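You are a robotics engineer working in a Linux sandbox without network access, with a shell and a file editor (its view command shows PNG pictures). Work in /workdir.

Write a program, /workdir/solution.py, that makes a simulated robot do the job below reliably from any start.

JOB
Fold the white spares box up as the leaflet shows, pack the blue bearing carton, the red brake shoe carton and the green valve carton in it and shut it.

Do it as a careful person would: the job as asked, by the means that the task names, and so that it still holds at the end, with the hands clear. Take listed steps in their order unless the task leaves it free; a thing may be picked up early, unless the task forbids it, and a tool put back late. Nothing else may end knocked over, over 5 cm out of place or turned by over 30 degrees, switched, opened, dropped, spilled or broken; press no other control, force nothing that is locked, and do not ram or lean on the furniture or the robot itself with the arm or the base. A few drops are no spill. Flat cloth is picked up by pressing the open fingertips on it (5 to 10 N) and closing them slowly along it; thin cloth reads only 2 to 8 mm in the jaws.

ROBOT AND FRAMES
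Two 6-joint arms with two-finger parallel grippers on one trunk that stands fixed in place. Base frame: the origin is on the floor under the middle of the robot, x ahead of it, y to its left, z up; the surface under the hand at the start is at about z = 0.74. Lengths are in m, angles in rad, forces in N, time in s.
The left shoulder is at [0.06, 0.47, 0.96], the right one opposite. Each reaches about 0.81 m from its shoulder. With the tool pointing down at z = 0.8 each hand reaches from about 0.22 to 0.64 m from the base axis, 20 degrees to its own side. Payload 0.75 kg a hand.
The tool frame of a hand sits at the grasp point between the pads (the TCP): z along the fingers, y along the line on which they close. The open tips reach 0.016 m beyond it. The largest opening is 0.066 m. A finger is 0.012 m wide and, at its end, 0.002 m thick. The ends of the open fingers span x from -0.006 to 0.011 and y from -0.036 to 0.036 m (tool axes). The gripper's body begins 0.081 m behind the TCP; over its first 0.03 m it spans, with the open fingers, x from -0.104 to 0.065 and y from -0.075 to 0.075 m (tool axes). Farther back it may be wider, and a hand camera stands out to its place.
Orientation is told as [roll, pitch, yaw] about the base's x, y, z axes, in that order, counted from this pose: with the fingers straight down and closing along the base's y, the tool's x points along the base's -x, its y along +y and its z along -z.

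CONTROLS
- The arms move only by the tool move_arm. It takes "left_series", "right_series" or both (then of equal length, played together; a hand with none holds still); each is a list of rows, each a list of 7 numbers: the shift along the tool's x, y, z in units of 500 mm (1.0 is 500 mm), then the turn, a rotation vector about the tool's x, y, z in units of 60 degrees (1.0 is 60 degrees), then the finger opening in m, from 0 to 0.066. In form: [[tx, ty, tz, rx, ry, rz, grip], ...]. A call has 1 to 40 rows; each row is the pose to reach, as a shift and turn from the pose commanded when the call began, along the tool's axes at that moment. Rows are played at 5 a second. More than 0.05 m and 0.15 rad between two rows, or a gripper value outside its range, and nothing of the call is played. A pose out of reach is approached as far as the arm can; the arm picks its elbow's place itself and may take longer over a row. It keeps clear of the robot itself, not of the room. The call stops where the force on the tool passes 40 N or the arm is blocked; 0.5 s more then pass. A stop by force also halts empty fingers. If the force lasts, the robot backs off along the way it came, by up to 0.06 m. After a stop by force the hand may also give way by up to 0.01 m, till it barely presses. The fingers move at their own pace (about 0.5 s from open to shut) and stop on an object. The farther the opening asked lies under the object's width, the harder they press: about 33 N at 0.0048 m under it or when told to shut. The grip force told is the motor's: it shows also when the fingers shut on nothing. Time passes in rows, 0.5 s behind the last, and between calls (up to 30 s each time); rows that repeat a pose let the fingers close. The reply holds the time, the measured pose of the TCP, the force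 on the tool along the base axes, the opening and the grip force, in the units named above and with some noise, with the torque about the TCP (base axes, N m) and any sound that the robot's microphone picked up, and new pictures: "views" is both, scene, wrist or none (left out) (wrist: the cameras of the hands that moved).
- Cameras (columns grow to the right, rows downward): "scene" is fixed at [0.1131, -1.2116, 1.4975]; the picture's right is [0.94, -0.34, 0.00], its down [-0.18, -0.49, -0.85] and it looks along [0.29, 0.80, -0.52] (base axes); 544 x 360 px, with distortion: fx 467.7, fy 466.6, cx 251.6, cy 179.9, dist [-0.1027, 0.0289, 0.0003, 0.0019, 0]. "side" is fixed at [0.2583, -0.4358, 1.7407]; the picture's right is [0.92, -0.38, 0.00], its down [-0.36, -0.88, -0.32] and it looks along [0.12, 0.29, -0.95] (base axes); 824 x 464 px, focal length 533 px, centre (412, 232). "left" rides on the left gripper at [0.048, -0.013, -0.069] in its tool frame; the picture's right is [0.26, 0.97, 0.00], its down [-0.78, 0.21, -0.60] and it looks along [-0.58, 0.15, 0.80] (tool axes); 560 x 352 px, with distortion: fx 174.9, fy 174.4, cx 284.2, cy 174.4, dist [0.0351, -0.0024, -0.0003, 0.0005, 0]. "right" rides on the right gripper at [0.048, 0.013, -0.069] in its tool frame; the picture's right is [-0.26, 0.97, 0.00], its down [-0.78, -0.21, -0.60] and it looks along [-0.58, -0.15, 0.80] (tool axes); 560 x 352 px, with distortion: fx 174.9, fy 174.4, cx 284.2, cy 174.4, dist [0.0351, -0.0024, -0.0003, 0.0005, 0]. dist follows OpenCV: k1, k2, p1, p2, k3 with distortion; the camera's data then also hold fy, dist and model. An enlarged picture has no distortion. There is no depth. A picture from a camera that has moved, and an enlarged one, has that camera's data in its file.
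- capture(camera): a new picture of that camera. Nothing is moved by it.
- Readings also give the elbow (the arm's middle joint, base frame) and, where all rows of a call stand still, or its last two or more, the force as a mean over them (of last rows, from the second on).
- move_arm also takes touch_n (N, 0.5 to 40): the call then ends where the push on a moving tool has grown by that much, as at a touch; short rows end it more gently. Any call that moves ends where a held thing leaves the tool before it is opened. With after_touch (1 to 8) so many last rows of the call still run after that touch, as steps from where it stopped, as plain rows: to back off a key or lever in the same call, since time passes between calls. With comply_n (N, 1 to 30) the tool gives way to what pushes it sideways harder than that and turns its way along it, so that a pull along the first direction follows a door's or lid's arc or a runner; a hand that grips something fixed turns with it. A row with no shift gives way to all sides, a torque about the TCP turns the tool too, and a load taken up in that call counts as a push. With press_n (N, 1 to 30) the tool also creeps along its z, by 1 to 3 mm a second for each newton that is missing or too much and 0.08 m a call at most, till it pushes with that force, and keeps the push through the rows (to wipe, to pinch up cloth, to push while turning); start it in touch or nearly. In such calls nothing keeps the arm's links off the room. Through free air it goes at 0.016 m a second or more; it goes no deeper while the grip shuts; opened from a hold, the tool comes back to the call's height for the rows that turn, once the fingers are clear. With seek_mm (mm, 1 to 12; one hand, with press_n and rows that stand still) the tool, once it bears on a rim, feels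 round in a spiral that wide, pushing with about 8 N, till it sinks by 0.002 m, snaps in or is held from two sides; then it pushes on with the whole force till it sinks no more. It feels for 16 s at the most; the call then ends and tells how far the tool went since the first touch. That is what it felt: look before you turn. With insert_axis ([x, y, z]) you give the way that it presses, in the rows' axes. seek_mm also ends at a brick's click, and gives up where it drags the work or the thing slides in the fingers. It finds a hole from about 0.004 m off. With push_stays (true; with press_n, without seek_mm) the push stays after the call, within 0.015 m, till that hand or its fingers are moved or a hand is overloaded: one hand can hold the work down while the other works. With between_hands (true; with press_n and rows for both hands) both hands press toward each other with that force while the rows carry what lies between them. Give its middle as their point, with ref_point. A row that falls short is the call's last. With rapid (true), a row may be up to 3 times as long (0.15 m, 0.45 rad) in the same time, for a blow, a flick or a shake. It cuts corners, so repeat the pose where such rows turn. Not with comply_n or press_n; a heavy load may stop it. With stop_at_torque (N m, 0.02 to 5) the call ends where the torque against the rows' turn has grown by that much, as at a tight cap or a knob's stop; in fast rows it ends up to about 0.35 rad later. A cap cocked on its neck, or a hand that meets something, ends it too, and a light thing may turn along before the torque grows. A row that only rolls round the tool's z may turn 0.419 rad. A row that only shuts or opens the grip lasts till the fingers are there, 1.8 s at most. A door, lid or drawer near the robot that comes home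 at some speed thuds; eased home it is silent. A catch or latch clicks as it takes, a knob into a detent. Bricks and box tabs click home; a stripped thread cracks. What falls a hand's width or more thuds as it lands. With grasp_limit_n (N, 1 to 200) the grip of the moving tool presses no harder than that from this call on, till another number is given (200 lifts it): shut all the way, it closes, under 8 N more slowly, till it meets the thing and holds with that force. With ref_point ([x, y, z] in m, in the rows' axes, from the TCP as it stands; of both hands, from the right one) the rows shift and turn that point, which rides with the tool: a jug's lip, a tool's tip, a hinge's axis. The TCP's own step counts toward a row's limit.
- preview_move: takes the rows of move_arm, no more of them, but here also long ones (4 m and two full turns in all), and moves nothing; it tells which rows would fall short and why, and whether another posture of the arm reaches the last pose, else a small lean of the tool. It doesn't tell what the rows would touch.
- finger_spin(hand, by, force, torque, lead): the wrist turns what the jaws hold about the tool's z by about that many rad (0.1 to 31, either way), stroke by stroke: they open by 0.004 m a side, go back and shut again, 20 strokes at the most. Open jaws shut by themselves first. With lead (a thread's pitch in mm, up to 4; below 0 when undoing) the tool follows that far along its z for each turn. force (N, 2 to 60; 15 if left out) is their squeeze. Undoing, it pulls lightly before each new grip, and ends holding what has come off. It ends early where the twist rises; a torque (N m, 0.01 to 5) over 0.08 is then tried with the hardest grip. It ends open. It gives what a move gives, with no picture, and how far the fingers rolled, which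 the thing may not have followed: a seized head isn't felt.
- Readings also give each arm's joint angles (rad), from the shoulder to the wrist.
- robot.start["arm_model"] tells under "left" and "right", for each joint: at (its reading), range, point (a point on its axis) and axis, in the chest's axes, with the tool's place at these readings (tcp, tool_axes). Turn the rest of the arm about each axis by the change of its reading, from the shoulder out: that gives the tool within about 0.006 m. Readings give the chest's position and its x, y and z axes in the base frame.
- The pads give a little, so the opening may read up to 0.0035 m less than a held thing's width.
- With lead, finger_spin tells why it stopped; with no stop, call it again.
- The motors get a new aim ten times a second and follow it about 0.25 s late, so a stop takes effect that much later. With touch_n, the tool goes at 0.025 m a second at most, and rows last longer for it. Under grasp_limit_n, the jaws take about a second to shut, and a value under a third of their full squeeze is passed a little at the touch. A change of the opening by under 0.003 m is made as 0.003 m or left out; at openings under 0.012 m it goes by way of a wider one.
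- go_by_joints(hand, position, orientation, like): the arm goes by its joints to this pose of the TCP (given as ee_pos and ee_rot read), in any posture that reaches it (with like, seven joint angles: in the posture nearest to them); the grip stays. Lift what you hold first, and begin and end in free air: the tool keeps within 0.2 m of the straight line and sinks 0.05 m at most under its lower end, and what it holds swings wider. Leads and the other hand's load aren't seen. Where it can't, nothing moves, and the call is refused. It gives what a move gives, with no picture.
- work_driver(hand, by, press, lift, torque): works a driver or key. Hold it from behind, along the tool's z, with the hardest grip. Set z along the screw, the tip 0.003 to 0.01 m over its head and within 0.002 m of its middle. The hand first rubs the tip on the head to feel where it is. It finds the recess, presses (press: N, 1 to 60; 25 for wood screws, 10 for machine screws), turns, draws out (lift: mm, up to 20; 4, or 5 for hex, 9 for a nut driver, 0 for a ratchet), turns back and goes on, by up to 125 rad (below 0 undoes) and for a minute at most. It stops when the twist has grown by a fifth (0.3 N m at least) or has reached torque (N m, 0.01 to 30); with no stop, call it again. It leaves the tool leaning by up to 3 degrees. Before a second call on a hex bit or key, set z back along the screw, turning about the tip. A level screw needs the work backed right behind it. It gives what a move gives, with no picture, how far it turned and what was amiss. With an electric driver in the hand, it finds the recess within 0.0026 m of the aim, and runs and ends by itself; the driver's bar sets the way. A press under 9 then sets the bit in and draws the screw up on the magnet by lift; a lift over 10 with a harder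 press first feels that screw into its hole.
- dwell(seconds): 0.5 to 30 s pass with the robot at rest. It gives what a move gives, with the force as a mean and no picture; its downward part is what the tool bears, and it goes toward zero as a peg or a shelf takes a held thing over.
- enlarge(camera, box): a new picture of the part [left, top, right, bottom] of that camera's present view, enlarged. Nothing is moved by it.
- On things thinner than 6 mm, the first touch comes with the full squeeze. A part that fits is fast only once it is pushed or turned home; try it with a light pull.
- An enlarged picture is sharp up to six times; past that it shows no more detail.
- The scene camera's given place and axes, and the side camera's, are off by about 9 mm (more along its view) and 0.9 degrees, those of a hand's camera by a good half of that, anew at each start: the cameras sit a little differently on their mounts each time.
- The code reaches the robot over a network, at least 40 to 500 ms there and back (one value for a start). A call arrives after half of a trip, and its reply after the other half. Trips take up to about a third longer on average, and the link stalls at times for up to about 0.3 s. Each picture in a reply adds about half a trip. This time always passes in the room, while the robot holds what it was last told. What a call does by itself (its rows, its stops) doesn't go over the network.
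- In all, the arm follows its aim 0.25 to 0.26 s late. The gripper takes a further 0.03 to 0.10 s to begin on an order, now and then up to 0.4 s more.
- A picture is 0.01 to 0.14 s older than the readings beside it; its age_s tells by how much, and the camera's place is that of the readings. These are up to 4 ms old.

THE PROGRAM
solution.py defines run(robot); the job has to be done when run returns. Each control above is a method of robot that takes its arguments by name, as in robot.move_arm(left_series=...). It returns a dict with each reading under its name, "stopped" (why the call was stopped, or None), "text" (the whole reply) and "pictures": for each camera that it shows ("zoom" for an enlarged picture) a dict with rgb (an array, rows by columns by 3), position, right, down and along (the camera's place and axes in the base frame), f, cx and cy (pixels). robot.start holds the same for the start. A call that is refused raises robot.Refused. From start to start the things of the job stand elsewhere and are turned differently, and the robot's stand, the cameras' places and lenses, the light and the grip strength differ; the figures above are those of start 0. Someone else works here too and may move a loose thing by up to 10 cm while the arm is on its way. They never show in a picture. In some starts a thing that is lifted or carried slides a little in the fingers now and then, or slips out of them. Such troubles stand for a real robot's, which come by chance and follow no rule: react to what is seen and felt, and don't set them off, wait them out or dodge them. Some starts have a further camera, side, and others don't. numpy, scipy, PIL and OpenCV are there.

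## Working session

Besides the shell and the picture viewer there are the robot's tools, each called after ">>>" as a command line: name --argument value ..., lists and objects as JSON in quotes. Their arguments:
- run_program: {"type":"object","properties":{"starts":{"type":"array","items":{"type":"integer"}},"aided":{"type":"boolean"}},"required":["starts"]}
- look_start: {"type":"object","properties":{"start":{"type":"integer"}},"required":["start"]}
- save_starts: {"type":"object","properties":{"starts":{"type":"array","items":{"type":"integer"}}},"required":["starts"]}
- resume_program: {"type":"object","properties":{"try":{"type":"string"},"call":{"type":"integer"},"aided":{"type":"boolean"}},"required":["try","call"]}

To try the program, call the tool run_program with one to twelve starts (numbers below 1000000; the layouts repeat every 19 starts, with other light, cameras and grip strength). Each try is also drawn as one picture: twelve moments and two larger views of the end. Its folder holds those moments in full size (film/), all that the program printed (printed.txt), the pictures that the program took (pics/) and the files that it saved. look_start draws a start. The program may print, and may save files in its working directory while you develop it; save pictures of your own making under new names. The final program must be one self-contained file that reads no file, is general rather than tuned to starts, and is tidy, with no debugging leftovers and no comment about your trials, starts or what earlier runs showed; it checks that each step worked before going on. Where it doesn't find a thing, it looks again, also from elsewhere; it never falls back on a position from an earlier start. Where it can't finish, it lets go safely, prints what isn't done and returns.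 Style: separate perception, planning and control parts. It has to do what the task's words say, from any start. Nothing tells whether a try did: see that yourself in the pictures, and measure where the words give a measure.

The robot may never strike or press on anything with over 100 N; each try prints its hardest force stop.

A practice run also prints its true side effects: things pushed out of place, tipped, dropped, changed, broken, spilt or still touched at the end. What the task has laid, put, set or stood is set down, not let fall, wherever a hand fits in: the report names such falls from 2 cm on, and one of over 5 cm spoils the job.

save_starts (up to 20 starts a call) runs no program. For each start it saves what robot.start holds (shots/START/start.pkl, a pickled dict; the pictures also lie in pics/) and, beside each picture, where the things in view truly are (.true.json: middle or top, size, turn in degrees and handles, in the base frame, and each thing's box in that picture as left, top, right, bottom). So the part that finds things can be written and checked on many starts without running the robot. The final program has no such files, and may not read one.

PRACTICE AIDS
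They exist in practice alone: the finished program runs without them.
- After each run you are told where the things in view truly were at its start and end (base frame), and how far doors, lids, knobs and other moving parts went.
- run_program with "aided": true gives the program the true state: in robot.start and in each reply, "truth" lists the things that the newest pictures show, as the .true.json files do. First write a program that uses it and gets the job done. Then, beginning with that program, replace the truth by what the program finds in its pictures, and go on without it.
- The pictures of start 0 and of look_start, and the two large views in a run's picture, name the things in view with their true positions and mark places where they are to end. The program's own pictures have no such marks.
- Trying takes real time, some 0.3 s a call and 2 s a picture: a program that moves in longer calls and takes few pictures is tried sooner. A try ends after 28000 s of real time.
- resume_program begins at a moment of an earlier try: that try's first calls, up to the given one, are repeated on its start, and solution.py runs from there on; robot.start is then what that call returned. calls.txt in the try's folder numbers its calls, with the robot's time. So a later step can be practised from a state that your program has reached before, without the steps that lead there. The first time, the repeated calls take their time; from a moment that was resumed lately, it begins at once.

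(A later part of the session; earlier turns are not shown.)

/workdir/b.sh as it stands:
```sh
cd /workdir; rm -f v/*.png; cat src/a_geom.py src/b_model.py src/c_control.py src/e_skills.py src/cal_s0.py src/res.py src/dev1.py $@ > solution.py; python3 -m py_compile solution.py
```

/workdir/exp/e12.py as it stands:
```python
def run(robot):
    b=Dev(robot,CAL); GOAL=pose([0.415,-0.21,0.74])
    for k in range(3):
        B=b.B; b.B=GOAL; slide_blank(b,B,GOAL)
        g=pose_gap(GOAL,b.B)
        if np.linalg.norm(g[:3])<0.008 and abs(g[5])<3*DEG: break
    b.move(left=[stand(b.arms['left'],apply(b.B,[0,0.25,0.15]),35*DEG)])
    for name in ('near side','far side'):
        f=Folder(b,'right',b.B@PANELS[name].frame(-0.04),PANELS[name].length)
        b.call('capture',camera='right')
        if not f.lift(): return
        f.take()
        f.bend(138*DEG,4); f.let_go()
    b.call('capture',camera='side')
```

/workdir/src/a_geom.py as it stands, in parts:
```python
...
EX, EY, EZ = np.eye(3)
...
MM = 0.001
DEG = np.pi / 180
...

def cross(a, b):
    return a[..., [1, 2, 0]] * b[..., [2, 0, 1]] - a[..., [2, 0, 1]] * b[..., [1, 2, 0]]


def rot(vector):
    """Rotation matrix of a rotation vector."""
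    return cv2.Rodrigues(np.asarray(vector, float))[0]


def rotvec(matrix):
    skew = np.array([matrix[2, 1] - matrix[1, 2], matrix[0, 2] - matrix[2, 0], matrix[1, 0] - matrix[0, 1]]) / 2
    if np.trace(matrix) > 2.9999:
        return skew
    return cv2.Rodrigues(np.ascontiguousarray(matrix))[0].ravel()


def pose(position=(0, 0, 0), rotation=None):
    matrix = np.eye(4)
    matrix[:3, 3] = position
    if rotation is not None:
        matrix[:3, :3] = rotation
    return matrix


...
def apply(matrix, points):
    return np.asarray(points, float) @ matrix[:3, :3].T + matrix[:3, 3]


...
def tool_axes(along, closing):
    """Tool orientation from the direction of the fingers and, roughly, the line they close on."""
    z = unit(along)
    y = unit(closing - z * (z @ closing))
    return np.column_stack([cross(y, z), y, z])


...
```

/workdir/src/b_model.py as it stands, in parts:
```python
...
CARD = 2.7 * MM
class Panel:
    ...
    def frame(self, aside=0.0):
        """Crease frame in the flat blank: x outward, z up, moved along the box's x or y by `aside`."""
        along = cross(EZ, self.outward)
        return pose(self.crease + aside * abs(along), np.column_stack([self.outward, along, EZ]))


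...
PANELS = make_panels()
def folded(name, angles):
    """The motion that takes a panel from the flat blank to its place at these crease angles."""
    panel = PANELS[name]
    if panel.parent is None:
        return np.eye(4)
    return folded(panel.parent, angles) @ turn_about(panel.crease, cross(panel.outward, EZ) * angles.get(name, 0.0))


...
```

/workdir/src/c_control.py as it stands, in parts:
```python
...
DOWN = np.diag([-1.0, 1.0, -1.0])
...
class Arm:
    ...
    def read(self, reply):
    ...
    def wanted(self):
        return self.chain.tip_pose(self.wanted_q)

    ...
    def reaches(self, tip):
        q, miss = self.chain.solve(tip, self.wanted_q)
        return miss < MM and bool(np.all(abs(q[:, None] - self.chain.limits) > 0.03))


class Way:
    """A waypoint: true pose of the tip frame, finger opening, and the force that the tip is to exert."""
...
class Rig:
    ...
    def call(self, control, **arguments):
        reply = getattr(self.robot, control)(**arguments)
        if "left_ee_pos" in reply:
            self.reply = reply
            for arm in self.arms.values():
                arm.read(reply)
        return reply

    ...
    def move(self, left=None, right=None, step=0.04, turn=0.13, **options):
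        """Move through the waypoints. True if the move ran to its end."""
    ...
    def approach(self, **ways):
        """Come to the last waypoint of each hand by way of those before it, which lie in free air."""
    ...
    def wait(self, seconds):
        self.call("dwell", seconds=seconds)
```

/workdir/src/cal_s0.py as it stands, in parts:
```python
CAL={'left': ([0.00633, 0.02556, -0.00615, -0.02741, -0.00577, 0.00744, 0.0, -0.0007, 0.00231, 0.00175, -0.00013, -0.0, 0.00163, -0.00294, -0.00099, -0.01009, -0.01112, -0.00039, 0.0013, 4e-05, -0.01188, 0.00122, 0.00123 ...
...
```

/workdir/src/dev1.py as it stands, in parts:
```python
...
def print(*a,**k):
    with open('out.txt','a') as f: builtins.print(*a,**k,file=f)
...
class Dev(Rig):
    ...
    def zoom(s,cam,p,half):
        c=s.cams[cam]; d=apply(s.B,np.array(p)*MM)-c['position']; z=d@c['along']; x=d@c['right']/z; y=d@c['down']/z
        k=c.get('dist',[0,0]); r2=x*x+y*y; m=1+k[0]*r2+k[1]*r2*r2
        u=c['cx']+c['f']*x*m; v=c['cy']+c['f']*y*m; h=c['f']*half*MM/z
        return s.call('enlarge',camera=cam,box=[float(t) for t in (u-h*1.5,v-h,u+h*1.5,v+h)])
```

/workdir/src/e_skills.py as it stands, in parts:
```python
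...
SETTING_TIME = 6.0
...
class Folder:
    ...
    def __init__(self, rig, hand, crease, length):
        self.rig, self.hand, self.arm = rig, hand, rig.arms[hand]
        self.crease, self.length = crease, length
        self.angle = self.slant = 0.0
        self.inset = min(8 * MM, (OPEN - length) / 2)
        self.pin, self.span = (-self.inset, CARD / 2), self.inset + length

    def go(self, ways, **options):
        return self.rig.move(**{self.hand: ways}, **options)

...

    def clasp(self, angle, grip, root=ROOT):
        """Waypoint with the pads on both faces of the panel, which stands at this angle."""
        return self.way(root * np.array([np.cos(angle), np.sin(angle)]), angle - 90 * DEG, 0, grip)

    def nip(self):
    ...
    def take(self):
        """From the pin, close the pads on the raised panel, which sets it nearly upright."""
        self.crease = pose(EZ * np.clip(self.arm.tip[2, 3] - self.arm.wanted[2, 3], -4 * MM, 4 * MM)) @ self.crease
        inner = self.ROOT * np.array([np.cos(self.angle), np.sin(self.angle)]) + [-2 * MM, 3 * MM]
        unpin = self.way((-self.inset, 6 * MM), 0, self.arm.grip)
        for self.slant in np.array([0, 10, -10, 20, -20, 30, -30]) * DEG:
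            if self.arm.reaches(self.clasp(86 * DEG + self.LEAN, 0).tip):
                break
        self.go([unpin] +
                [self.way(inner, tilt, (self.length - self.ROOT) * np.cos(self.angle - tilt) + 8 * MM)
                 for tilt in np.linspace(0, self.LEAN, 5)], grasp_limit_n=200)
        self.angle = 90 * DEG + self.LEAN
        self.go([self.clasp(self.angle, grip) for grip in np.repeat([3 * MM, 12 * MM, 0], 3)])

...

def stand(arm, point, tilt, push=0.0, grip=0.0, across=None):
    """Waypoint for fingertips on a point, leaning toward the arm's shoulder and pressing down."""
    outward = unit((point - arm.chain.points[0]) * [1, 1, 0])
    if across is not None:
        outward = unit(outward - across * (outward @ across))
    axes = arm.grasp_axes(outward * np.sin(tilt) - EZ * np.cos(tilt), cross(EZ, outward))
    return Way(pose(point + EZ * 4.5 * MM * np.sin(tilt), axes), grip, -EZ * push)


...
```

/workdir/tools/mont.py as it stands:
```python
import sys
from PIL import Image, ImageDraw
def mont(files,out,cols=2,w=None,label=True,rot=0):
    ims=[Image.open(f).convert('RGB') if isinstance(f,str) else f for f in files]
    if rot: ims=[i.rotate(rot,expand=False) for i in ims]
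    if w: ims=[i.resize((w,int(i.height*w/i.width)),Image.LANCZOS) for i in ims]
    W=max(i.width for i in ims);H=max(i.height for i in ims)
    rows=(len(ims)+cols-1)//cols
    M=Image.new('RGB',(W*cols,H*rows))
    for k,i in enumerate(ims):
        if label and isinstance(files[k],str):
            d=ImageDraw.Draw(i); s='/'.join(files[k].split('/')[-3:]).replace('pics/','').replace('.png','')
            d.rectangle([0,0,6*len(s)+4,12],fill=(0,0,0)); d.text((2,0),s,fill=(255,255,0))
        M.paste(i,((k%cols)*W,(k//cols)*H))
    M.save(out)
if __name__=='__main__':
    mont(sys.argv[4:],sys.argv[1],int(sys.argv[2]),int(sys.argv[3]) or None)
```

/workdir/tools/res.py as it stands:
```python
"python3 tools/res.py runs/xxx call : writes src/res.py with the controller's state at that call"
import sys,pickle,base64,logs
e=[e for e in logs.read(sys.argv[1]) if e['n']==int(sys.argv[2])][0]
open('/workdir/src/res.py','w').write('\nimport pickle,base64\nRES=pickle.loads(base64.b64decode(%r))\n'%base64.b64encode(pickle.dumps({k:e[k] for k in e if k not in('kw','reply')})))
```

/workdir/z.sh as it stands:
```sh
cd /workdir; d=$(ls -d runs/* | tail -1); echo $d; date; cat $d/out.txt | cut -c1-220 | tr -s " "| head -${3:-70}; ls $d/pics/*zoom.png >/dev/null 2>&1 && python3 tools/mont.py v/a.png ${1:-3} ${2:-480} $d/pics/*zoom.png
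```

>>> run_program --starts '[0]' --aided true

```text
start 0: the program crashed; ended at 22 s after 12 calls; force stops 0; side effects: none; picture: runs/027_start0/film.png
truly, at the start (base frame, m): white spares box middle [0.474, -0.168, 0.741], turned 163.0 degrees; blue bearing carton middle [0.361, 0.139, 0.749], turned 21.0 degrees; white spares box inside top [0.473, -0.17, 0.743], turned 163.0 degrees; red brake shoe carton middle [0.565, 0.133, 0.749], turned 143.0 degrees; green valve carton middle [0.342, 0.055, 0.749], turned 156.0 degrees; grey hip guide middle [0.385, 0.272, 0.781], turned -90.0 degrees; white spares box right back ear middle [0.32, -0.233, 0.741], turned to 0.0 degrees (shut 90.0, open 0.0); white spares box right side middle [0.352, -0.13, 0.741], turned to 0.0 degrees (shut 90.0, open 0.0); white spares box back wall middle [0.442, -0.272, 0.741], turned to -0.0 degrees (shut 90.0, open 0.0); white spares box right lid wing middle [0.298, -0.338, 0.741], turned to 0.0 degrees (shut 90.0, open 0.0); white spares box right front ear middle [0.383, -0.028, 0.741], turned to -0.0 degrees (shut 90.0, open 0.0); white spares box lid middle [0.412, -0.37, 0.741], turned to 0.0 degrees (shut 90.0, open 0.0); green foam cell middle [0.36, 0.345, 0.768], turned -88.0 degrees; white spares box front wall middle [0.506, -0.065, 0.741], turned to -0.0 degrees (shut 90.0, open 0.0); grey hip guide middle [0.53, 0.272, 0.781], turned -90.0 degrees; yellow foam cell middle [0.443, 0.345, 0.762], turned -88.0 degrees
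truly, at the end (base frame, m): white spares box middle [0.418, -0.207, 0.742], turned 178.0 degrees; blue bearing carton middle [0.361, 0.139, 0.749], turned 21.0 degrees; white spares box inside top [0.418, -0.209, 0.743], turned 178.0 degrees; red brake shoe carton middle [0.565, 0.133, 0.749], turned 143.0 degrees; green valve carton middle [0.342, 0.055, 0.749], turned 156.0 degrees; white spares box back wall middle [0.415, -0.316, 0.741], turned to -0.0 degrees (shut 90.0, open 0.0); white spares box lid middle [0.412, -0.419, 0.741], turned to 0.0 degrees (shut 90.0, open 0.0); white spares box left back ear middle [0.543, -0.318, 0.742], turned to 0.2 degrees (shut 90.0, open 0.0); white spares box right back ear middle [0.287, -0.311, 0.742], turned to 0.2 degrees (shut 90.0, open 0.0); white spares box left lid wing middle [0.529, -0.425, 0.742], turned to 0.3 degrees (shut 90.0, open 0.0); white spares box right lid wing middle [0.295, -0.419, 0.742], turned to 0.2 degrees (shut 90.0, open 0.0); white spares box left side middle [0.546, -0.211, 0.742], turned to 0.2 degrees (shut 90.0, open 0.0); white spares box right side middle [0.29, -0.204, 0.742], turned to 0.2 degrees (shut 90.0, open 0.0); white spares box inner wall middle [0.422, -0.04, 0.741], turned to 0.0 degrees (shut 90.0, open 0.0); white spares box lid flap middle [0.409, -0.517, 0.742], turned to 0.0 degrees (shut 90.0, open 0.0); white spares box wall top middle [0.421, -0.069, 0.742], turned to -0.0 degrees (shut 90.0, open 0.0)
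truly, parts that move: white spares box right back ear turns from 90 (shut) to 0 (open) degrees: 0 at the start, 0 to 0.2 on the way, 0.2 at the end; white spares box right side turns from 90 (shut) to 0 (open) degrees: 0 at the start, 0 to 0.2 on the way, 0.2 at the end; white spares box back wall turns from 90 (shut) to 0 (open) degrees: -0 at the start, -0 to -0 on the way, -0 at the end; white spares box right lid wing turns from 90 (shut) to 0 (open) degrees: 0 at the start, 0 to 0.2 on the way, 0.2 at the end; white spares box right front ear turns from 90 (shut) to 0 (open) degrees: -0 at the start, -0 to 0.1 on the way, 0.1 at the end; white spares box lid turns from 90 (shut) to 0 (open) degrees: 0 at the start, 0 to 0.1 on the way, 0 at the end; white spares box front wall turns from 90 (shut) to 0 (open) degrees: -0 at the start, -0 to -0 on the way, 0 at the end; white spares box inner wall turns from 90 (shut) to 0 (open) degrees: -0 at the start, -0 to 0.1 on the way, 0 at the end
Traceback (most recent call last):
  File "solution.py", line 576, in run
    if not f.lift(): return
           ~~~~~~^^
  File "solution.py", line 443, in lift
    self.rig.approach(**{self.hand: [self.way((-self.inset, height), self.LEVEL, self.wide)
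                                                                                 ^^^^^^^^^
AttributeError: 'Folder' object has no attribute 'wide'
```

```bash
cd /workdir && sh z.sh 1 600 90 | tail -n +12
```

```text
10 t19 l(-8 162 31) e(-0 -1 -1) g0.0/26 r(4 -112 31) e(4 1 0) g0.0/25 box 0.418 -0.207 -1.5
11 t21 l(-3 250 151) e(-3 0 -2) g0.0/26
```

```bash
cd /workdir && python3 - <<'E'
s=open('src/e_skills.py').read()
s=s.replace("        self.pin, self.span = (-self.inset, CARD / 2), self.inset + length\n","        self.pin, self.span = (-self.inset, CARD / 2), self.inset + length\n        self.wide = length + 2 * self.inset\n")
s=s.replace('''    def clasp(self, angle, grip, root=ROOT):
        """Waypoint with the pads on both faces of the panel, which stands at this angle."""
        return self.way(root * np.array([np.cos(angle), np.sin(angle)]), angle - 90 * DEG, 0, grip)
''','''    def clasp(self, angle, grip, root=ROOT, foot=0.0):
        """Waypoint with the pads on both faces of the panel, which stands at this angle."""
        return self.way(foot + root * ray(angle), angle - 90 * DEG, 0, grip)
''')
s=s.replace("self.ROOT * np.array([np.cos(self.angle), np.sin(self.angle)])","self.ROOT * ray(self.angle)")
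a=s.index('def stand(')
s=s[:a]+'''class Roller(Folder):
    """Raises the front wall and rolls the inner wall over it, with one hand.

    A shape is the pair of angles, from the table, of the front wall and of the inner wall.
    """

    DEEP = 28 * MM
    SHALLOW = 30 * MM

    def __init__(self, rig, hand, box):
        super().__init__(rig, hand, box @ PANELS["inner"].frame(), PANELS["inner"].length)
        self.foot = np.array([-PANELS["front"].length - PANELS["top"].length, 0])

    def ridge(self, front):
        return self.foot + PANELS["front"].length * ray(front)

    def hinge(self, front, inner):
        return self.ridge(front) + PANELS["top"].length * ray((front + inner) / 2)

    def roll(self, first, last, root):
        self.go([self.clasp(shape[1], 0, root, self.hinge(*shape)) for shape in np.linspace(first, last, 14) * DEG])

    def curl(self):
        """Roll the inner wall over for a while, which leaves the front wall a little raised."""
        self.roll((0, 71), (48, 158), self.ROOT)
        self.rig.wait(SETTING_TIME)
        self.roll((48, 158), (25, 88), self.ROOT)
        self.go([Way(self.arm.wanted, 45 * MM)] * 3)

    def raise_front(self):
        """Take the three panels together between the pads and set them upright."""
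        self.go([self.way(self.foot + self.DEEP * ray(25 * DEG) + [-2 * MM, 4 * MM], self.LEAN, 45 * MM)], step=0.01)
        start = 90 * DEG + self.LEAN
        self.go([self.clasp(start, grip, self.DEEP, self.foot) for grip in np.repeat([6 * MM, 22 * MM, 0], 3)])
        swing = [self.clasp(angle, 0, self.DEEP, self.foot) for angle in np.linspace(start, 99 * DEG, 6)]
        self.go(swing)
        self.rig.wait(SETTING_TIME)
        self.go(swing[::-1] + [self.clasp(start, 45 * MM, self.DEEP, self.foot)] * 3)

    def turn_down(self):
        """Roll the inner wall over again, and change from the pinch to a fingertip that holds it down."""
        rest = np.array([56, 88])
        self.go([self.clasp(rest[1] * DEG, grip, self.SHALLOW, self.hinge(*rest * DEG)) for grip in (45 * MM, 0, 0, 0, 0)], step=0.015)
        self.roll(rest, (78, 160), self.SHALLOW)
        ways = []
        for front, inner, tilt, span in np.r_[np.linspace((78, 160, 70, 0), (72, 166, 70, 36), 5),
                                              np.linspace((72, 166, 70, 36), (68, 186, 35, 36), 6),
                                              np.linspace((68, 186, 35, 36), (68, 188, -5, 36), 7),
                                              np.linspace((68, 188, -5, 36), (68, 188, -5, 0), 5)] * [DEG, DEG, DEG, MM]:
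            ways.append(self.way(self.spot(front, inner) - span * ray(tilt), tilt, span))
        for part in (ways[:5], ways[5:11], ways[11:18], ways[18:]):
            self.go(part)

    def spot(self, front, inner):
        return self.hinge(front, inner) + self.SHALLOW * ray(inner) + CARD / 2 * ray(inner - 90 * DEG)

    def lock(self):
        """Straddle the ridge like a clothes peg and press the two walls together."""
        spot = self.spot(68 * DEG, 188 * DEG)
        self.go([self.way(spot, 16 * DEG, span) for span in np.linspace(0, 50 * MM, 6)] +
                [self.way(spot, tilt, 50 * MM) for tilt in np.linspace(16, -12, 5) * DEG])
        ways = []
        for front, inner, tilt in np.r_[np.linspace((68, 188, -12), (86, 225, -8), 6),
                                        np.linspace((86, 225, -8), (90, 270, 0), 8)] * DEG:
            spot = self.spot(front, inner)
            ways.append(self.way(spot, tilt, (self.ridge(front) - spot) @ ray(tilt) + CARD / 2))
        for part in (ways[:6], ways[6:10], ways[10:]):
            self.go(part)
        self.go([Way(self.arm.wanted, 0, -10 * EZ)] * 3)


def fold_ear(rig, box, side, end, hold=3.0):
    """Push an ear round its crease with one finger, and close the jaws on it and the side wall."""
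    arm, depth = rig.arms["right"], 18 * MM

    def way(out, inward, grip, slant, height=50):
        along = box[:3, :3] @ rot(EX * slant) @ -EZ
        level = np.array([side * (106.5 - inward + grip / 2), end * (78.3 + out), height]) * MM
        return Way(pose(apply(box, level) + along * depth, tool_axes(along, box[:3, 0])), grip * MM)

    slant = next(s for s in np.arange(0, 45, 5) * DEG if arm.reaches(way(45, -33, 0, s, 110).tip))
    arc = [way(*station, slant) for station in ((40, -28, 0), (40, -10, 0), (40, 5, 15), (35, 22, 32), (15, 35, 45),
                                                (-10, 35, 45), (-22, 22, 25))]
    rig.approach(right=[way(40, -28, 0, slant, 110), arc[0]])
    rig.move(right=arc[1:5], step=0.01)
    rig.move(right=arc[5:], step=0.01)
    rig.wait(hold)
    rig.move(right=arc[5:3:-1] + [way(30, 35, 45, slant), way(30, 35, 45, slant, 110)], step=0.015)


'''+s[a:]
open('src/e_skills.py','w').write(s)
s=open('src/a_geom.py').read()
s=s.replace("def cross(a, b):","def ray(angle):\n    return np.array([np.cos(angle), np.sin(angle)])\n\n\ndef cross(a, b):")
open('src/a_geom.py','w').write(s)
E
cat >> exp/e12.py <<'E'
    L=b.arms['left']; B=b.B
    w=lambda h,p: stand(L,apply(B,[0,0.166,h]),40*DEG,p,0.055)
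    b.approach(left=[w(0.03,0),w(CARD,0)]); b.move(left=[w(0,20)])
    b.move(right=[Way(pose(apply(B,[0.05,-0.05,0.13]),DOWN),0)])
    for side,end in ((1,1),(1,-1),(-1,-1),(-1,1)):
        fold_ear(b,b.B,side,end); b.call('capture',camera='right')
    b.move(left=[w(0,0),w(0.03,0),stand(L,apply(B,[0,0.3,0.2]),35*DEG)],right=[Way(pose(apply(B,[0,0.0,0.15]),DOWN),0)])
    b.zoom('scene',[0,0,20],120)
E
sh b.sh exp/e12.py && python3 tools/mock.py 0
```

```text
mock ok 184.30000000000007
```

>>> run_program --starts '[0]' --aided true

```text
start 0: the program ran to its end; ended at 215 s after 90 calls; force stops 1, the hardest at 44 N; side effects: none; picture: runs/028_start0/film.png
truly, at the start (base frame, m): white spares box middle [0.474, -0.168, 0.741], turned 163.0 degrees; blue bearing carton middle [0.361, 0.139, 0.749], turned 21.0 degrees; white spares box inside top [0.473, -0.17, 0.743], turned 163.0 degrees; red brake shoe carton middle [0.565, 0.133, 0.749], turned 143.0 degrees; green valve carton middle [0.342, 0.055, 0.749], turned 156.0 degrees; grey hip guide middle [0.385, 0.272, 0.781], turned -90.0 degrees; white spares box right back ear middle [0.32, -0.233, 0.741], turned to 0.0 degrees (shut 90.0, open 0.0); white spares box right side middle [0.352, -0.13, 0.741], turned to 0.0 degrees (shut 90.0, open 0.0); white spares box back wall middle [0.442, -0.272, 0.741], turned to -0.0 degrees (shut 90.0, open 0.0); white spares box right lid wing middle [0.298, -0.338, 0.741], turned to 0.0 degrees (shut 90.0, open 0.0); white spares box right front ear middle [0.383, -0.028, 0.741], turned to -0.0 degrees (shut 90.0, open 0.0); white spares box lid middle [0.412, -0.37, 0.741], turned to 0.0 degrees (shut 90.0, open 0.0); green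 foam cell middle [0.36, 0.345, 0.768], turned -88.0 degrees; white spares box front wall middle [0.506, -0.065, 0.741], turned to -0.0 degrees (shut 90.0, open 0.0); grey hip guide middle [0.53, 0.272, 0.781], turned -90.0 degrees; yellow foam cell middle [0.443, 0.345, 0.762], turned -88.0 degrees
truly, at the end (base frame, m): white spares box middle [0.44, -0.21, 0.742], turned 175.0 degrees; blue bearing carton middle [0.361, 0.139, 0.749], turned 21.0 degrees; white spares box inside top [0.44, -0.212, 0.743], turned 175.0 degrees; red brake shoe carton middle [0.565, 0.133, 0.749], turned 143.0 degrees; green valve carton middle [0.342, 0.055, 0.749], turned 156.0 degrees; white spares box left side middle [0.546, -0.219, 0.768], turned to 80.8 degrees (shut 90.0, open 0.0); white spares box front wall middle [0.449, -0.102, 0.742], turned to -0.2 degrees (shut 90.0, open 0.0); white spares box back wall middle [0.432, -0.318, 0.741], turned to 0.0 degrees (shut 90.0, open 0.0); white spares box left front ear middle [0.554, -0.111, 0.768], turned to 0.6 degrees (shut 90.0, open 0.0); white spares box right side middle [0.314, -0.2, 0.749], turned to 16.6 degrees (shut 90.0, open 0.0); white spares box left back ear middle [0.537, -0.326, 0.768], turned to 1.0 degrees (shut 90.0, open 0.0); white spares box wall top middle [0.451, -0.072, 0.742], turned to -0.1 degrees (shut 90.0, open 0.0); white spares box right front ear middle [0.322, -0.093, 0.749], turned to 0.1 degrees (shut 90.0, open 0.0); white spares box right back ear middle [0.306, -0.307, 0.749], turned to 0.8 degrees (shut 90.0, open 0.0); white spares box inner wall middle [0.454, -0.043, 0.741], turned to 0.2 degrees (shut 90.0, open 0.0); grey hip guide middle [0.385, 0.272, 0.781], turned -90.0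 degrees
truly, parts that move: white spares box right back ear turns from 90 (shut) to 0 (open) degrees: 0 at the start, 0 to 0.8 on the way, 0.8 at the end; white spares box right side turns from 90 (shut) to 0 (open) degrees: 0 at the start, 0 to 78 on the way, 16.6 at the end; white spares box back wall turns from 90 (shut) to 0 (open) degrees: -0 at the start, -6.2 to 1.7 on the way, 0 at the end; white spares box right lid wing turns from 90 (shut) to 0 (open) degrees: 0 at the start, 0 to 0.4 on the way, 0.3 at the end; white spares box right front ear turns from 90 (shut) to 0 (open) degrees: -0 at the start, -0 to 0.2 on the way, 0.1 at the end; white spares box lid turns from 90 (shut) to 0 (open) degrees: 0 at the start, -0.2 to 4.2 on the way, 0.1 at the end; white spares box front wall turns from 90 (shut) to 0 (open) degrees: -0 at the start, -8.6 to 0.8 on the way, -0.2 at the end; white spares box inner wall turns from 90 (shut) to 0 (open) degrees: -0 at the start, -0.1 to 3.4 on the way, 0.2 at the end
```

```bash
cd /workdir && sh z.sh 1 600 120 | tail -n +12
```

```text
10 t20 l(-9 163 30) e(1 -0 -2) g0.0/26 r(4 -112 31) e(4 1 0) g0.0/25 box 0.419 -0.207 -2.1
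11 t22 l(-0 251 151) e(-1 0 -2) g0.0/26 box 0.419 -0.207 -1.8
13 t25 r(-125 -41 26) e(2 -1 1) g66.1/0 box 0.419 -0.207 -1.9
14 t27 r(-127 -42 1) e(0 -2 -2) g66.1/0
15 t28 r(-127 -42 -1) e(1 -2 -2) g66.1/0
16 t30 r(-123 -42 -0) e(-0 -2 -2) g59.1/10
17 t34 r(-110 -42 17) e(5 -1 -5) g44.0/0 box 0.419 -0.206 -2.0 ns 6
18 t36 r(-127 -42 -0) e(2 -1 -1) g66.1/1 box 0.421 -0.207 -1.9
19 t38 r(-123 -42 -0) e(-0 -2 -2) g58.2/10 box 0.419 -0.207 -1.9
20 t41 r(-114 -42 21) e(2 -0 -1) g53.8/9 box 0.421 -0.206 -2.2 ns 57
21 t44 r(-128 -42 -0) e(2 -2 -2) g65.5/0 box 0.421 -0.208 -2.5 ns 25
22 t46 r(-120 -42 -0) e(2 -2 -2) g50.7/1 box 0.420 -0.208 -2.3
23 t47 r(-120 -42 0) e(-1 -2 -2) g50.4/10
24 t50 r(-112 -42 18) e(2 -1 -1) g44.0/9 box 0.421 -0.207 -2.5 ns 78
25 t52 r(-117 -41 25) e(15 2 23) g60.2/0 box 0.424 -0.205 -2.5 tilt 1 ns 37 back -1 STOP row 2 (right hand): the force on the tool passed its limit at 44 N (the reading
26 t54 r(-121 -43 2) e(-0 -1 -0) g40.9/0 box 0.422 -0.208 -2.7 tilt 4 ns 2 back 0
27 t57 r(-126 -42 8) e(0 -1 -2) g26.3/0 box 0.423 -0.208 -2.5 ns 3
28 t61 r(-112 -43 14) e(2 -3 -2) g0.0/23 box 0.427 -0.209 -2.5 ns 16
29 t64 r(-97 -41 10) e(1 -1 -1) g0.0/24
31 t72 r(-112 -41 14) e(-1 -1 -2) g0.0/24
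32 t74 r(-122 -41 99) e(1 -1 -1) g30.0/0
34 t78 r(125 -44 21) e(-2 -4 -4) g66.1/0
35 t79 r(126 -37 23) e(-1 3 -2) g66.1/0
36 t80 r(128 -37 4) e(1 3 2) g66.1/0
37 t82 r(126 -39 -2) e(-1 1 -4) g65.8/0 box 0.428 -0.209 -2.5
38 t84 r(125 -38 -1) e(0 0 -3) g58.8/8 box 0.426 -0.209 -2.8
39 t87 r(119 -37 17) e(-4 -2 -6) g44.2/0 box 0.420 -0.210 -3.9
40 t90 r(135 -36 -2) e(-2 -2 -3) g65.0/0 box 0.419 -0.210 -4.1
41 t91 r(129 -37 -2) e(-3 -2 -3) g51.2/5 box 0.419 -0.210 -3.9
42 t93 r(129 -37 -1) e(0 -2 -3) g50.1/10 box 0.419 -0.210 -4.2
43 t96 r(120 -36 15) e(-4 -3 -5) g39.2/0 box 0.416 -0.211 -4.6 fs 11 STOP row 11 (right hand): the held thing left the tool; the commanded pose is now th
44 t100 r(137 -35 -2) e(-4 -2 -3) g65.0/0 box 0.415 -0.211 -4.3 fs 10
45 t102 r(130 -35 -1) e(-4 -4 -3) g47.3/8 box 0.413 -0.212 -4.6 fs 7
46 t105 r(123 -34 20) e(-2 -1 2) g45.4/10 box 0.414 -0.211 -4.6 fs 53
47 t107 r(136 -33 -2) e(-4 -0 -3) g65.0/0 box 0.416 -0.211 -4.5 fs 22
48 t109 r(126 -33 -2) e(-3 -2 -3) g51.5/3 box 0.417 -0.211 -5.0 fs 20
49 t112 r(134 -35 7) e(1 -1 0) g26.0/0 box 0.417 -0.211 -4.0 fs 24
50 t120 r(128 -34 23) e(4 4 11) g7.6/17 box 0.410 -0.209 -2.7 fs 48
51 t123 r(79 -32 22) e(2 10 14) g2.5/14 box 0.444 -0.202 -5.9 ns 16 fbe -2 ffe -2 fs 138
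52 t128 box 0.445 -0.203 -5.9 fbe -7 ffe -7 fs 140
53 t132 r(104 -32 31) e(14 8 18) g2.0/33 box 0.442 -0.208 -3.7 fbe -1 ffe -1 fs 86
54 t134 r(103 -41 94) e(1 -2 -3) g30.0/0 box 0.441 -0.208 -3.7 fs 81
56 t136 l(-4 166 28) e(-4 0 -5) g54.9/0
57 t138 l(-2 164 5) e(-1 -3 -1) g55.2/1 box 0.441 -0.208 -3.8
58 t140 l(-2 164 4) e(-1 -3 1) g54.9/0
59 t143 r(50 -50 128) e(1 -1 -2) g0.0/26
60 t147 r(138 123 93) e(4 -2 -1) g0.0/26
61 t148 r(135 123 92) e(1 -1 -1) g0.0/26
62 t151 r(134 124 34) e(-1 -0 1) g0.0/26
63 t153 r(96 108 42) e(2 8 9) g44.2/0 box 0.440 -0.208 -3.9 tilt 2 back 2 front -9 inner 3 top 3 ffe 14 fs 126
64 t155 r(98 66 36) e(0 2 3) g24.4/0 box 0.440 -0.209 -4.2 back 0 front -0 inner 1 top -0 ffe 1 fs 120
65 t159 fs 119
66 t162 r(92 117 93) e(-2 1 0) g45.4/0 ffe 3 fs 81
68 t164 r(134 -120 91) e(-0 -2 -1) g0.0/24
69 t167 r(133 -117 31) e(-2 1 -1) g0.0/22
70 t169 r(106 -111 35) e(12 -18 3) g44.2/0 box 0.440 -0.209 -4.2 tilt 1 back -6 lid 4 top 1 fbe 15 fs 116
71 t171 r(103 -61 35) e(5 -5 3) g24.9/0 box 0.440 -0.209 -4.2 back -0 lid 0 top -1 fbe 3 fs 114
73 t178 r(94 -108 92) e(-0 -0 0) g45.1/0 box 0.439 -0.209 -4.4 fbe 1 ffe 0 fs 81
75 t180 r(-133 -117 94) e(1 1 2) g0.0/26
76 t183 r(-136 -117 32) e(-1 1 0) g0.0/26
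77 t185 r(-93 -91 32) e(1 3 0) g44.8/0 box 0.439 -0.209 -4.5
78 t187 r(-95 -55 32) e(2 1 0) g24.9/0 box 0.439 -0.209 -4.4
80 t194 r(-94 -108 93) e(0 0 1) g44.8/0
82 t197 r(-135 118 92) e(-0 -1 -0) g0.0/26
83 t199 r(-135 117 30) e(-0 -1 -2) g0.0/26
84 t201 r(-94 93 31) e(0 -0 -1) g44.5/0
85 t203 r(-98 56 31) e(-1 -1 -1) g24.6/0
87 t210 r(-93 110 90) e(1 1 -2) g44.5/0
89 t214 l(-6 302 198) e(-2 -0 -4) g0.0/26 r(-1 4 150) e(-1 1 0) g0.0/25 box 0.440 -0.210 -4.5
```

```bash
cd /workdir && ls runs/028_start0/pics runs/028_start0/film | tr '\n' ' '; python3 tools/mont.py v/a.png 2 560 $(ls runs/028_start0/pics/*right.png | sed -n '2p;4p') runs/028_start0/pics/*zoom.png
```

```text
runs/028_start0/film: 00_0s.png 01_13s.png 02_34s.png 03_47s.png 04_69s.png 05_80s.png 06_100s.png 07_120s.png 08_147s.png 09_164s.png 10_197s.png 11_215s.png  runs/028_start0/pics: 000_left.json 000_left.png 000_right.json 000_right.png 000_scene.json 000_scene.png 000_side.json 000_side.png 015_right.json 015_right.png 044_right.json 044_right.png 073_side.json 073_side.png 088_right.json 088_right.png 097_right.json 097_right.png 105_right.json 105_right.png 114_right.json 114_right.png 116_zoom.json 116_zoom.png 
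```

View /workdir/v/a.png

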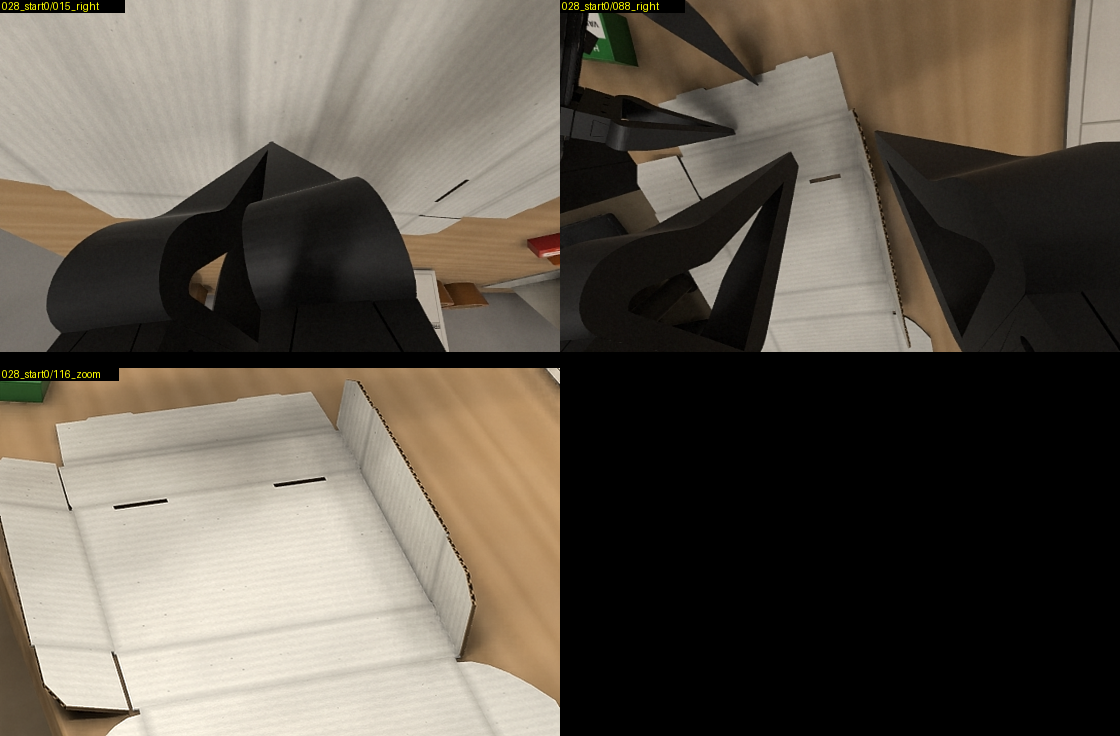

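```bash
cd /workdir && cat > tools/txt.py <<'E'
import sys,glob,logs,numpy as np
d=sorted(glob.glob('/workdir/runs/%s*'%sys.argv[1]))[-1]
for e in logs.read(d):
    if str(e['n']) in sys.argv[2:]:
        r=e['reply']; print(e['n'],r['time'],{k:v for k,v in e['kw'].items() if 'series' not in k},[ (h,len(e['kw'][h+'_series']),r[h+'_wrist_force'],r[h+'_torque']) for h in('left','right') if h+'_series' in e['kw']],[l for l in r['text'].split('\n') if not l.startswith(('left_','right_','chest','time','truth'))])
E
python3 tools/txt.py 028 14 15 16 17 18 20 24 25 36 37 38 39 43 46 49 50 51 53 62 63 64 69 70| cut -c1-420
```

```text
14 26.8 {} [('right', 3, [-2.3, -1.0, 4.5], [-0.15, 0.2, -0.03])] ["right joints allow a turn about the tool's z of: [3.665, -2.269]"]
15 28.5 {} [('right', 4, [1.7, 1.7, 17.1], [-0.3, -0.31, -0.06])] ["right joints allow a turn about the tool's z of: [3.665, -2.269]"]
16 30.1 {'grasp_limit_n': 12} [('right', 3, [-6.0, -3.8, 20.2], [-0.3, -0.27, -0.06])] ["right joints allow a turn about the tool's z of: [3.665, -2.269]"]
17 33.7 {} [('right', 11, [-11.0, -8.0, 19.9], [-0.17, -0.29, -0.03])] ["right joints allow a turn about the tool's z of: [4.189, -1.745]"]
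18 36.4 {} [('right', 9, [7.1, 7.2, 1.4], [-0.14, -0.03, 0.01])] ["right joints allow a turn about the tool's z of: [3.665, -2.269]"]
20 41.2 {} [('right', 11, [-14.0, -11.1, 27.6], [-0.19, -0.31, 0.11])] ["right joints allow a turn about the tool's z of: [4.189, -1.745]"]
24 50.5 {} [('right', 11, [-12.9, -9.2, 26.4], [-0.06, -0.19, 0.07])] ["right joints allow a turn about the tool's z of: [4.189, -1.745]"]
25 51.8 {} [('right', 9, [1.4, 0.6, 0.7], [0.04, 0.26, 0.05])] ["right joints allow a turn about the tool's z of: [4.189, -1.745]", 'stops so far: 1, the hardest at 44 N', 'stopped in row 2 (right hand): the force on the tool passed its limit at 44 N (the readings are from after the stop); the commanded pose is now the measured one']
36 80.4 {} [('right', 3, [-6.6, -1.9, 3.1], [-0.12, 0.22, 0.04])] ["right joints allow a turn about the tool's z of: [4.189, -1.745]", 'stops so far: 1, the hardest at 44 N']
37 82.2 {} [('right', 4, [-5.7, -1.5, 16.5], [-0.18, -0.13, -0.01])] ["right joints allow a turn about the tool's z of: [4.189, -1.745]", 'stops so far: 1, the hardest at 44 N']
38 83.7 {'grasp_limit_n': 12} [('right', 3, [5.7, 2.7, 5.6], [-0.04, 0.06, 0.04])] ["right joints allow a turn about the tool's z of: [4.189, -1.745]", 'stops so far: 1, the hardest at 44 N']
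39 87.1 {} [('right', 11, [-3.3, -2.4, 18.5], [0.1, 0.37, 0.05])] ["right joints allow a turn about the tool's z of: [2.443, -3.665]", 'stops so far: 1, the hardest at 44 N']
43 96.2 {} [('right', 11, [-0.8, -0.1, 0.0], [-0.28, -0.1, -0.12])] ["right joints allow a turn about the tool's z of: [2.443, -3.491]", 'stops so far: 1, the hardest at 44 N', 'stopped in row 11 (right hand): the held thing left the tool; the commanded pose is now the measured one']
46 104.7 {} [('right', 11, [-9.1, -4.3, 28.0], [-0.11, 0.84, -0.04])] ["right joints allow a turn about the tool's z of: [2.443, -3.665]", 'stops so far: 1, the hardest at 44 N']
49 111.8 {'grasp_limit_n': 200} [('right', 9, [-16.9, -6.4, 2.8], [-0.06, -0.1, -0.01])] ["right joints allow a turn about the tool's z of: [4.189, -1.745]", 'stops so far: 1, the hardest at 44 N']
50 119.5 {} [('right', 9, [9.0, 2.8, 3.6], [-0.09, 0.21, 0.1])] ["right joints allow a turn about the tool's z of: [4.189, -1.745]", 'stops so far: 1, the hardest at 44 N']
51 123.1 {} [('right', 13, [-1.4, 1.7, 14.4], [0.08, 0.13, -0.05])] ["right joints allow a turn about the tool's z of: [2.094, -4.014]", 'stops so far: 1, the hardest at 44 N']
53 131.6 {} [('right', 11, [-3.0, -0.3, 14.4], [0.03, -0.48, -0.05])] ["right joints allow a turn about the tool's z of: [4.189, -1.745]", 'stops so far: 1, the hardest at 44 N']
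62 150.7 {} [('right', 8, [0.9, 1.4, 4.3], [-0.19, 0.18, 0.11])] ["right joints allow a turn about the tool's z of: [1.047, -5.061]", 'stops so far: 1, the hardest at 44 N']
63 153.0 {} [('right', 7, [18.2, 11.5, -2.2], [-0.07, 0.12, -0.02])] ["right joints allow a turn about the tool's z of: [1.047, -4.887]", 'stops so far: 1, the hardest at 44 N']
64 154.9 {} [('right', 5, [15.1, 7.9, -4.3], [-0.12, 0.24, 0.13])] ["right joints allow a turn about the tool's z of: [1.222, -4.887]", 'stops so far: 1, the hardest at 44 N']
69 166.9 {} [('right', 8, [0.6, -0.1, 2.8], [-0.07, 0.24, 0.0])] ["right joints allow a turn about the tool's z of: [1.222, -4.887]", 'stops so far: 1, the hardest at 44 N']
70 169.2 {} [('right', 7, [-5.3, -7.7, 2.2], [-0.1, -0.29, 0.12])] ["right joints allow a turn about the tool's z of: [1.047, -4.887]", 'stops so far: 1, the hardest at 44 N']
```

```bash
cd /workdir && python3 - <<'E'
s=open('src/e_skills.py').read()
a=s.index('def fold_ear('); b=s.index('def stand(')
s=s[:a]+'''def fold_ear(rig, box, name, wall, hold=3.0):
    """Take an ear between the pads from above and turn it about its crease."""
    arm, ear = rig.arms["right"], PANELS[name]
    side = PANELS[ear.parent]
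    upright = 85 * DEG

    def way(wall, angle, grip, height=12 * MM):
        tip = side.crease + side.outward * height + ear.outward * (abs(ear.crease[1]) + 40 * MM)
        axes = tool_axes(-side.outward, EZ * ear.outward[1] * -1)
        return Way(box @ folded(name, {ear.parent: wall, name: angle}) @ pose(tip, axes), grip)

    rig.approach(right=[way(upright, 0, 0.04, 0.09), way(upright, 0, 0.04)])
    rig.move(right=[way(upright, 0, 0)] * 3)
    for a in range(4):
        rig.move(right=[way(upright, angle, 0) for angle in np.linspace(a * 35, a * 35 + 35, 6) * DEG])
        print(rig.reply['right_torque'], (rotvec(arm.tip[:3,:3]@arm.wanted[:3,:3].T)/DEG).round(1))
    rig.call('capture', camera='right')
    rig.wait(hold)
    rig.move(right=[way(upright, angle, 0) for angle in np.linspace(140, 80, 9) * DEG] +
             [way(upright, 80 * DEG, 0.03)] * 3 + [way(upright, 80 * DEG, 0.03, 0.09)])


'''+s[b:]
open('src/e_skills.py','w').write(s)
E
cat > exp/e13.py <<'E'
def run(robot):
    b=Dev(robot,CAL)
    fold_ear(b,b.B,'far back ear',81*DEG)
    print(b.arms['right'].tip.round(2))
    b.zoom('scene',[0,0,20],120)
E
python3 tools/res.py runs/028_start0 59; sh b.sh exp/e13.py && python3 tools/mock.py runs/028_start0 59; tail -8 /tmp/mock/out.txt
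```

```text
mock ok 21.400000000000006
[0.02, 0.13, 0.02] [ 0.1  0.2 -0.2]
66 t160 r(77 -46 14) e(-0 2 -2) g0.0/10
[0.02, 0.13, 0.02] [ 0.1  0.2 -0.2]
69 t165 r(75 -85 106) e(5 0 12) g30.0/10
[[-0.99 -0.11 -0.06  0.51]
 [-0.11  0.99  0.01 -0.3 ]
 [ 0.06  0.02 -1.    0.85]
 [ 0.    0.    0.    1.  ]]
```

>>> resume_program --try "028_start0" --call 59 --aided true

```text
start 0: the program ran to its end; ended at 171 s after 11 calls; force stops 1, the hardest at 44 N; side effects: spares inner is still touched; picture: runs/029_start0/film.png
truly, at the start (base frame, m): white spares box middle [0.474, -0.168, 0.741], turned 163.0 degrees; blue bearing carton middle [0.361, 0.139, 0.749], turned 21.0 degrees; white spares box inside top [0.473, -0.17, 0.743], turned 163.0 degrees; red brake shoe carton middle [0.565, 0.133, 0.749], turned 143.0 degrees; green valve carton middle [0.342, 0.055, 0.749], turned 156.0 degrees; grey hip guide middle [0.385, 0.272, 0.781], turned -90.0 degrees; white spares box right back ear middle [0.32, -0.233, 0.741], turned to 0.0 degrees (shut 90.0, open 0.0); white spares box right side middle [0.352, -0.13, 0.741], turned to 0.0 degrees (shut 90.0, open 0.0); white spares box back wall middle [0.442, -0.272, 0.741], turned to -0.0 degrees (shut 90.0, open 0.0); white spares box right lid wing middle [0.298, -0.338, 0.741], turned to 0.0 degrees (shut 90.0, open 0.0); white spares box right front ear middle [0.383, -0.028, 0.741], turned to -0.0 degrees (shut 90.0, open 0.0); white spares box lid middle [0.412, -0.37, 0.741], turned to 0.0 degrees (shut 90.0, open 0.0); green foam cell middle [0.36, 0.345, 0.768], turned -88.0 degrees; white spares box front wall middle [0.506, -0.065, 0.741], turned to -0.0 degrees (shut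 90.0, open 0.0); grey hip guide middle [0.53, 0.272, 0.781], turned -90.0 degrees; yellow foam cell middle [0.443, 0.345, 0.762], turned -88.0 degrees
truly, at the end (base frame, m): white spares box middle [0.441, -0.208, 0.742], turned 176.0 degrees; blue bearing carton middle [0.361, 0.139, 0.749], turned 21.0 degrees; white spares box inside top [0.441, -0.21, 0.743], turned 176.0 degrees; red brake shoe carton middle [0.565, 0.133, 0.749], turned 143.0 degrees; green valve carton middle [0.342, 0.055, 0.749], turned 156.0 degrees; white spares box inner wall middle [0.452, -0.041, 0.741], turned to 0.6 degrees (shut 90.0, open 0.0); white spares box wall top middle [0.45, -0.071, 0.741], turned to -0.2 degrees (shut 90.0, open 0.0); white spares box front wall middle [0.448, -0.1, 0.742], turned to -0.5 degrees (shut 90.0, open 0.0); white spares box left back ear middle [0.512, -0.297, 0.772], turned to 79.5 degrees (shut 90.0, open 0.0); white spares box left side middle [0.546, -0.216, 0.768], turned to 81.1 degrees (shut 90.0, open 0.0); white spares box left front ear middle [0.554, -0.108, 0.768], turned to -0.9 degrees (shut 90.0, open 0.0); white spares box right front ear middle [0.322, -0.092, 0.749], turned to 0.1 degrees (shut 90.0, open 0.0); white spares box back wall middle [0.434, -0.316, 0.742], turned to 0.1 degrees (shut 90.0, open 0.0); white spares box left lid wing middle [0.543, -0.431, 0.742], turned to 0.4 degrees (shut 90.0, open 0.0); white spares box lid middle [0.426, -0.419, 0.742], turned to -0.0 degrees (shut 90.0, open 0.0); white spares box right side middle [0.314, -0.2, 0.749], turned to 16.5 degrees (shut 90.0, open 0.0)
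truly, parts that move: white spares box right back ear turns from 90 (shut) to 0 (open) degrees: 0 at the start, 0 to 0.3 on the way, 0.2 at the end; white spares box right side turns from 90 (shut) to 0 (open) degrees: 0 at the start, 0 to 78 on the way, 16.5 at the end; white spares box back wall turns from 90 (shut) to 0 (open) degrees: -0 at the start, -1.1 to 0.5 on the way, 0.1 at the end; white spares box right lid wing turns from 90 (shut) to 0 (open) degrees: 0 at the start, 0 to 0.4 on the way, 0.4 at the end; white spares box right front ear turns from 90 (shut) to 0 (open) degrees: -0 at the start, -0 to 0.2 on the way, 0.1 at the end; white spares box lid turns from 90 (shut) to 0 (open) degrees: 0 at the start, -0.2 to 0.1 on the way, -0 at the end; white spares box front wall turns from 90 (shut) to 0 (open) degrees: -0 at the start, -0.6 to 0.8 on the way, -0.5 at the end; white spares box inner wall turns from 90 (shut) to 0 (open) degrees: -0 at the start, -0.1 to 0.8 on the way, 0.6 at the end
```

```bash
cd /workdir && sh z.sh 1 600 120; d=$(ls -d runs/* | tail -1); python3 tools/mont.py v/a.png 2 560 $(ls $d/pics/*right.png | tail -1) $d/pics/*zoom.png; sed -n 55,62p runs/028_start0/calls.txt | cut -c1-100
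```

```text
runs/029_start0
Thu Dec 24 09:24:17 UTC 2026
60 t147 r(110 -120 92) e(1 -2 1) g40.0/0 box 0.441 -0.208 -3.8 ns 16 fbe -1 fs 81
61 t150 r(101 -119 12) e(-1 -0 -2) g40.0/0
62 t152 r(102 -118 11) e(-1 -0 -2) g2.0/33 box 0.441 -0.208 -3.9 fbe 1 fs 85
63 t154 r(80 -111 13) e(-1 0 -2) g1.7/32 box 0.441 -0.208 -4.1 fbe 35
[-0.27, 0.24, 0.08] [ 0. -0.1 0.1]
64 t156 r(65 -91 14) e(-1 1 -2) g1.7/33 fbe 70
[0.0, -0.05, -0.02] [ 0.3 -0.2 -0.2]
65 t158 r(64 -67 16) e(-1 1 -0) g1.7/32 fbe 104
[-0.1, -0.17, 0.13] [ 0.2 -0. 0.5]
66 t160 r(76 -48 14) e(-1 -0 -1) g2.0/33 fbe 137 fs 83
[0.13, -0.13, 0.33] [0.3 0.1 1.8]
69 t170 r(70 -84 93) e(-1 1 -2) g29.7/0 fbe 80 fs 81
[[-0.99 -0.11 -0.08 0.5 ]
 [-0.11 0.99 0.01 -0.3 ]
 [ 0.08 0.02 -1. 0.83]
 [ 0. 0. 0. 1. ]]
55 134.3 s capture
56 136.3 s move_arm
57 138.2 s move_arm
58 140.1 s move_arm
59 143.4 s move_arm
60 147.1 s move_arm
61 148.2 s move_arm
62 150.7 s move_arm
```

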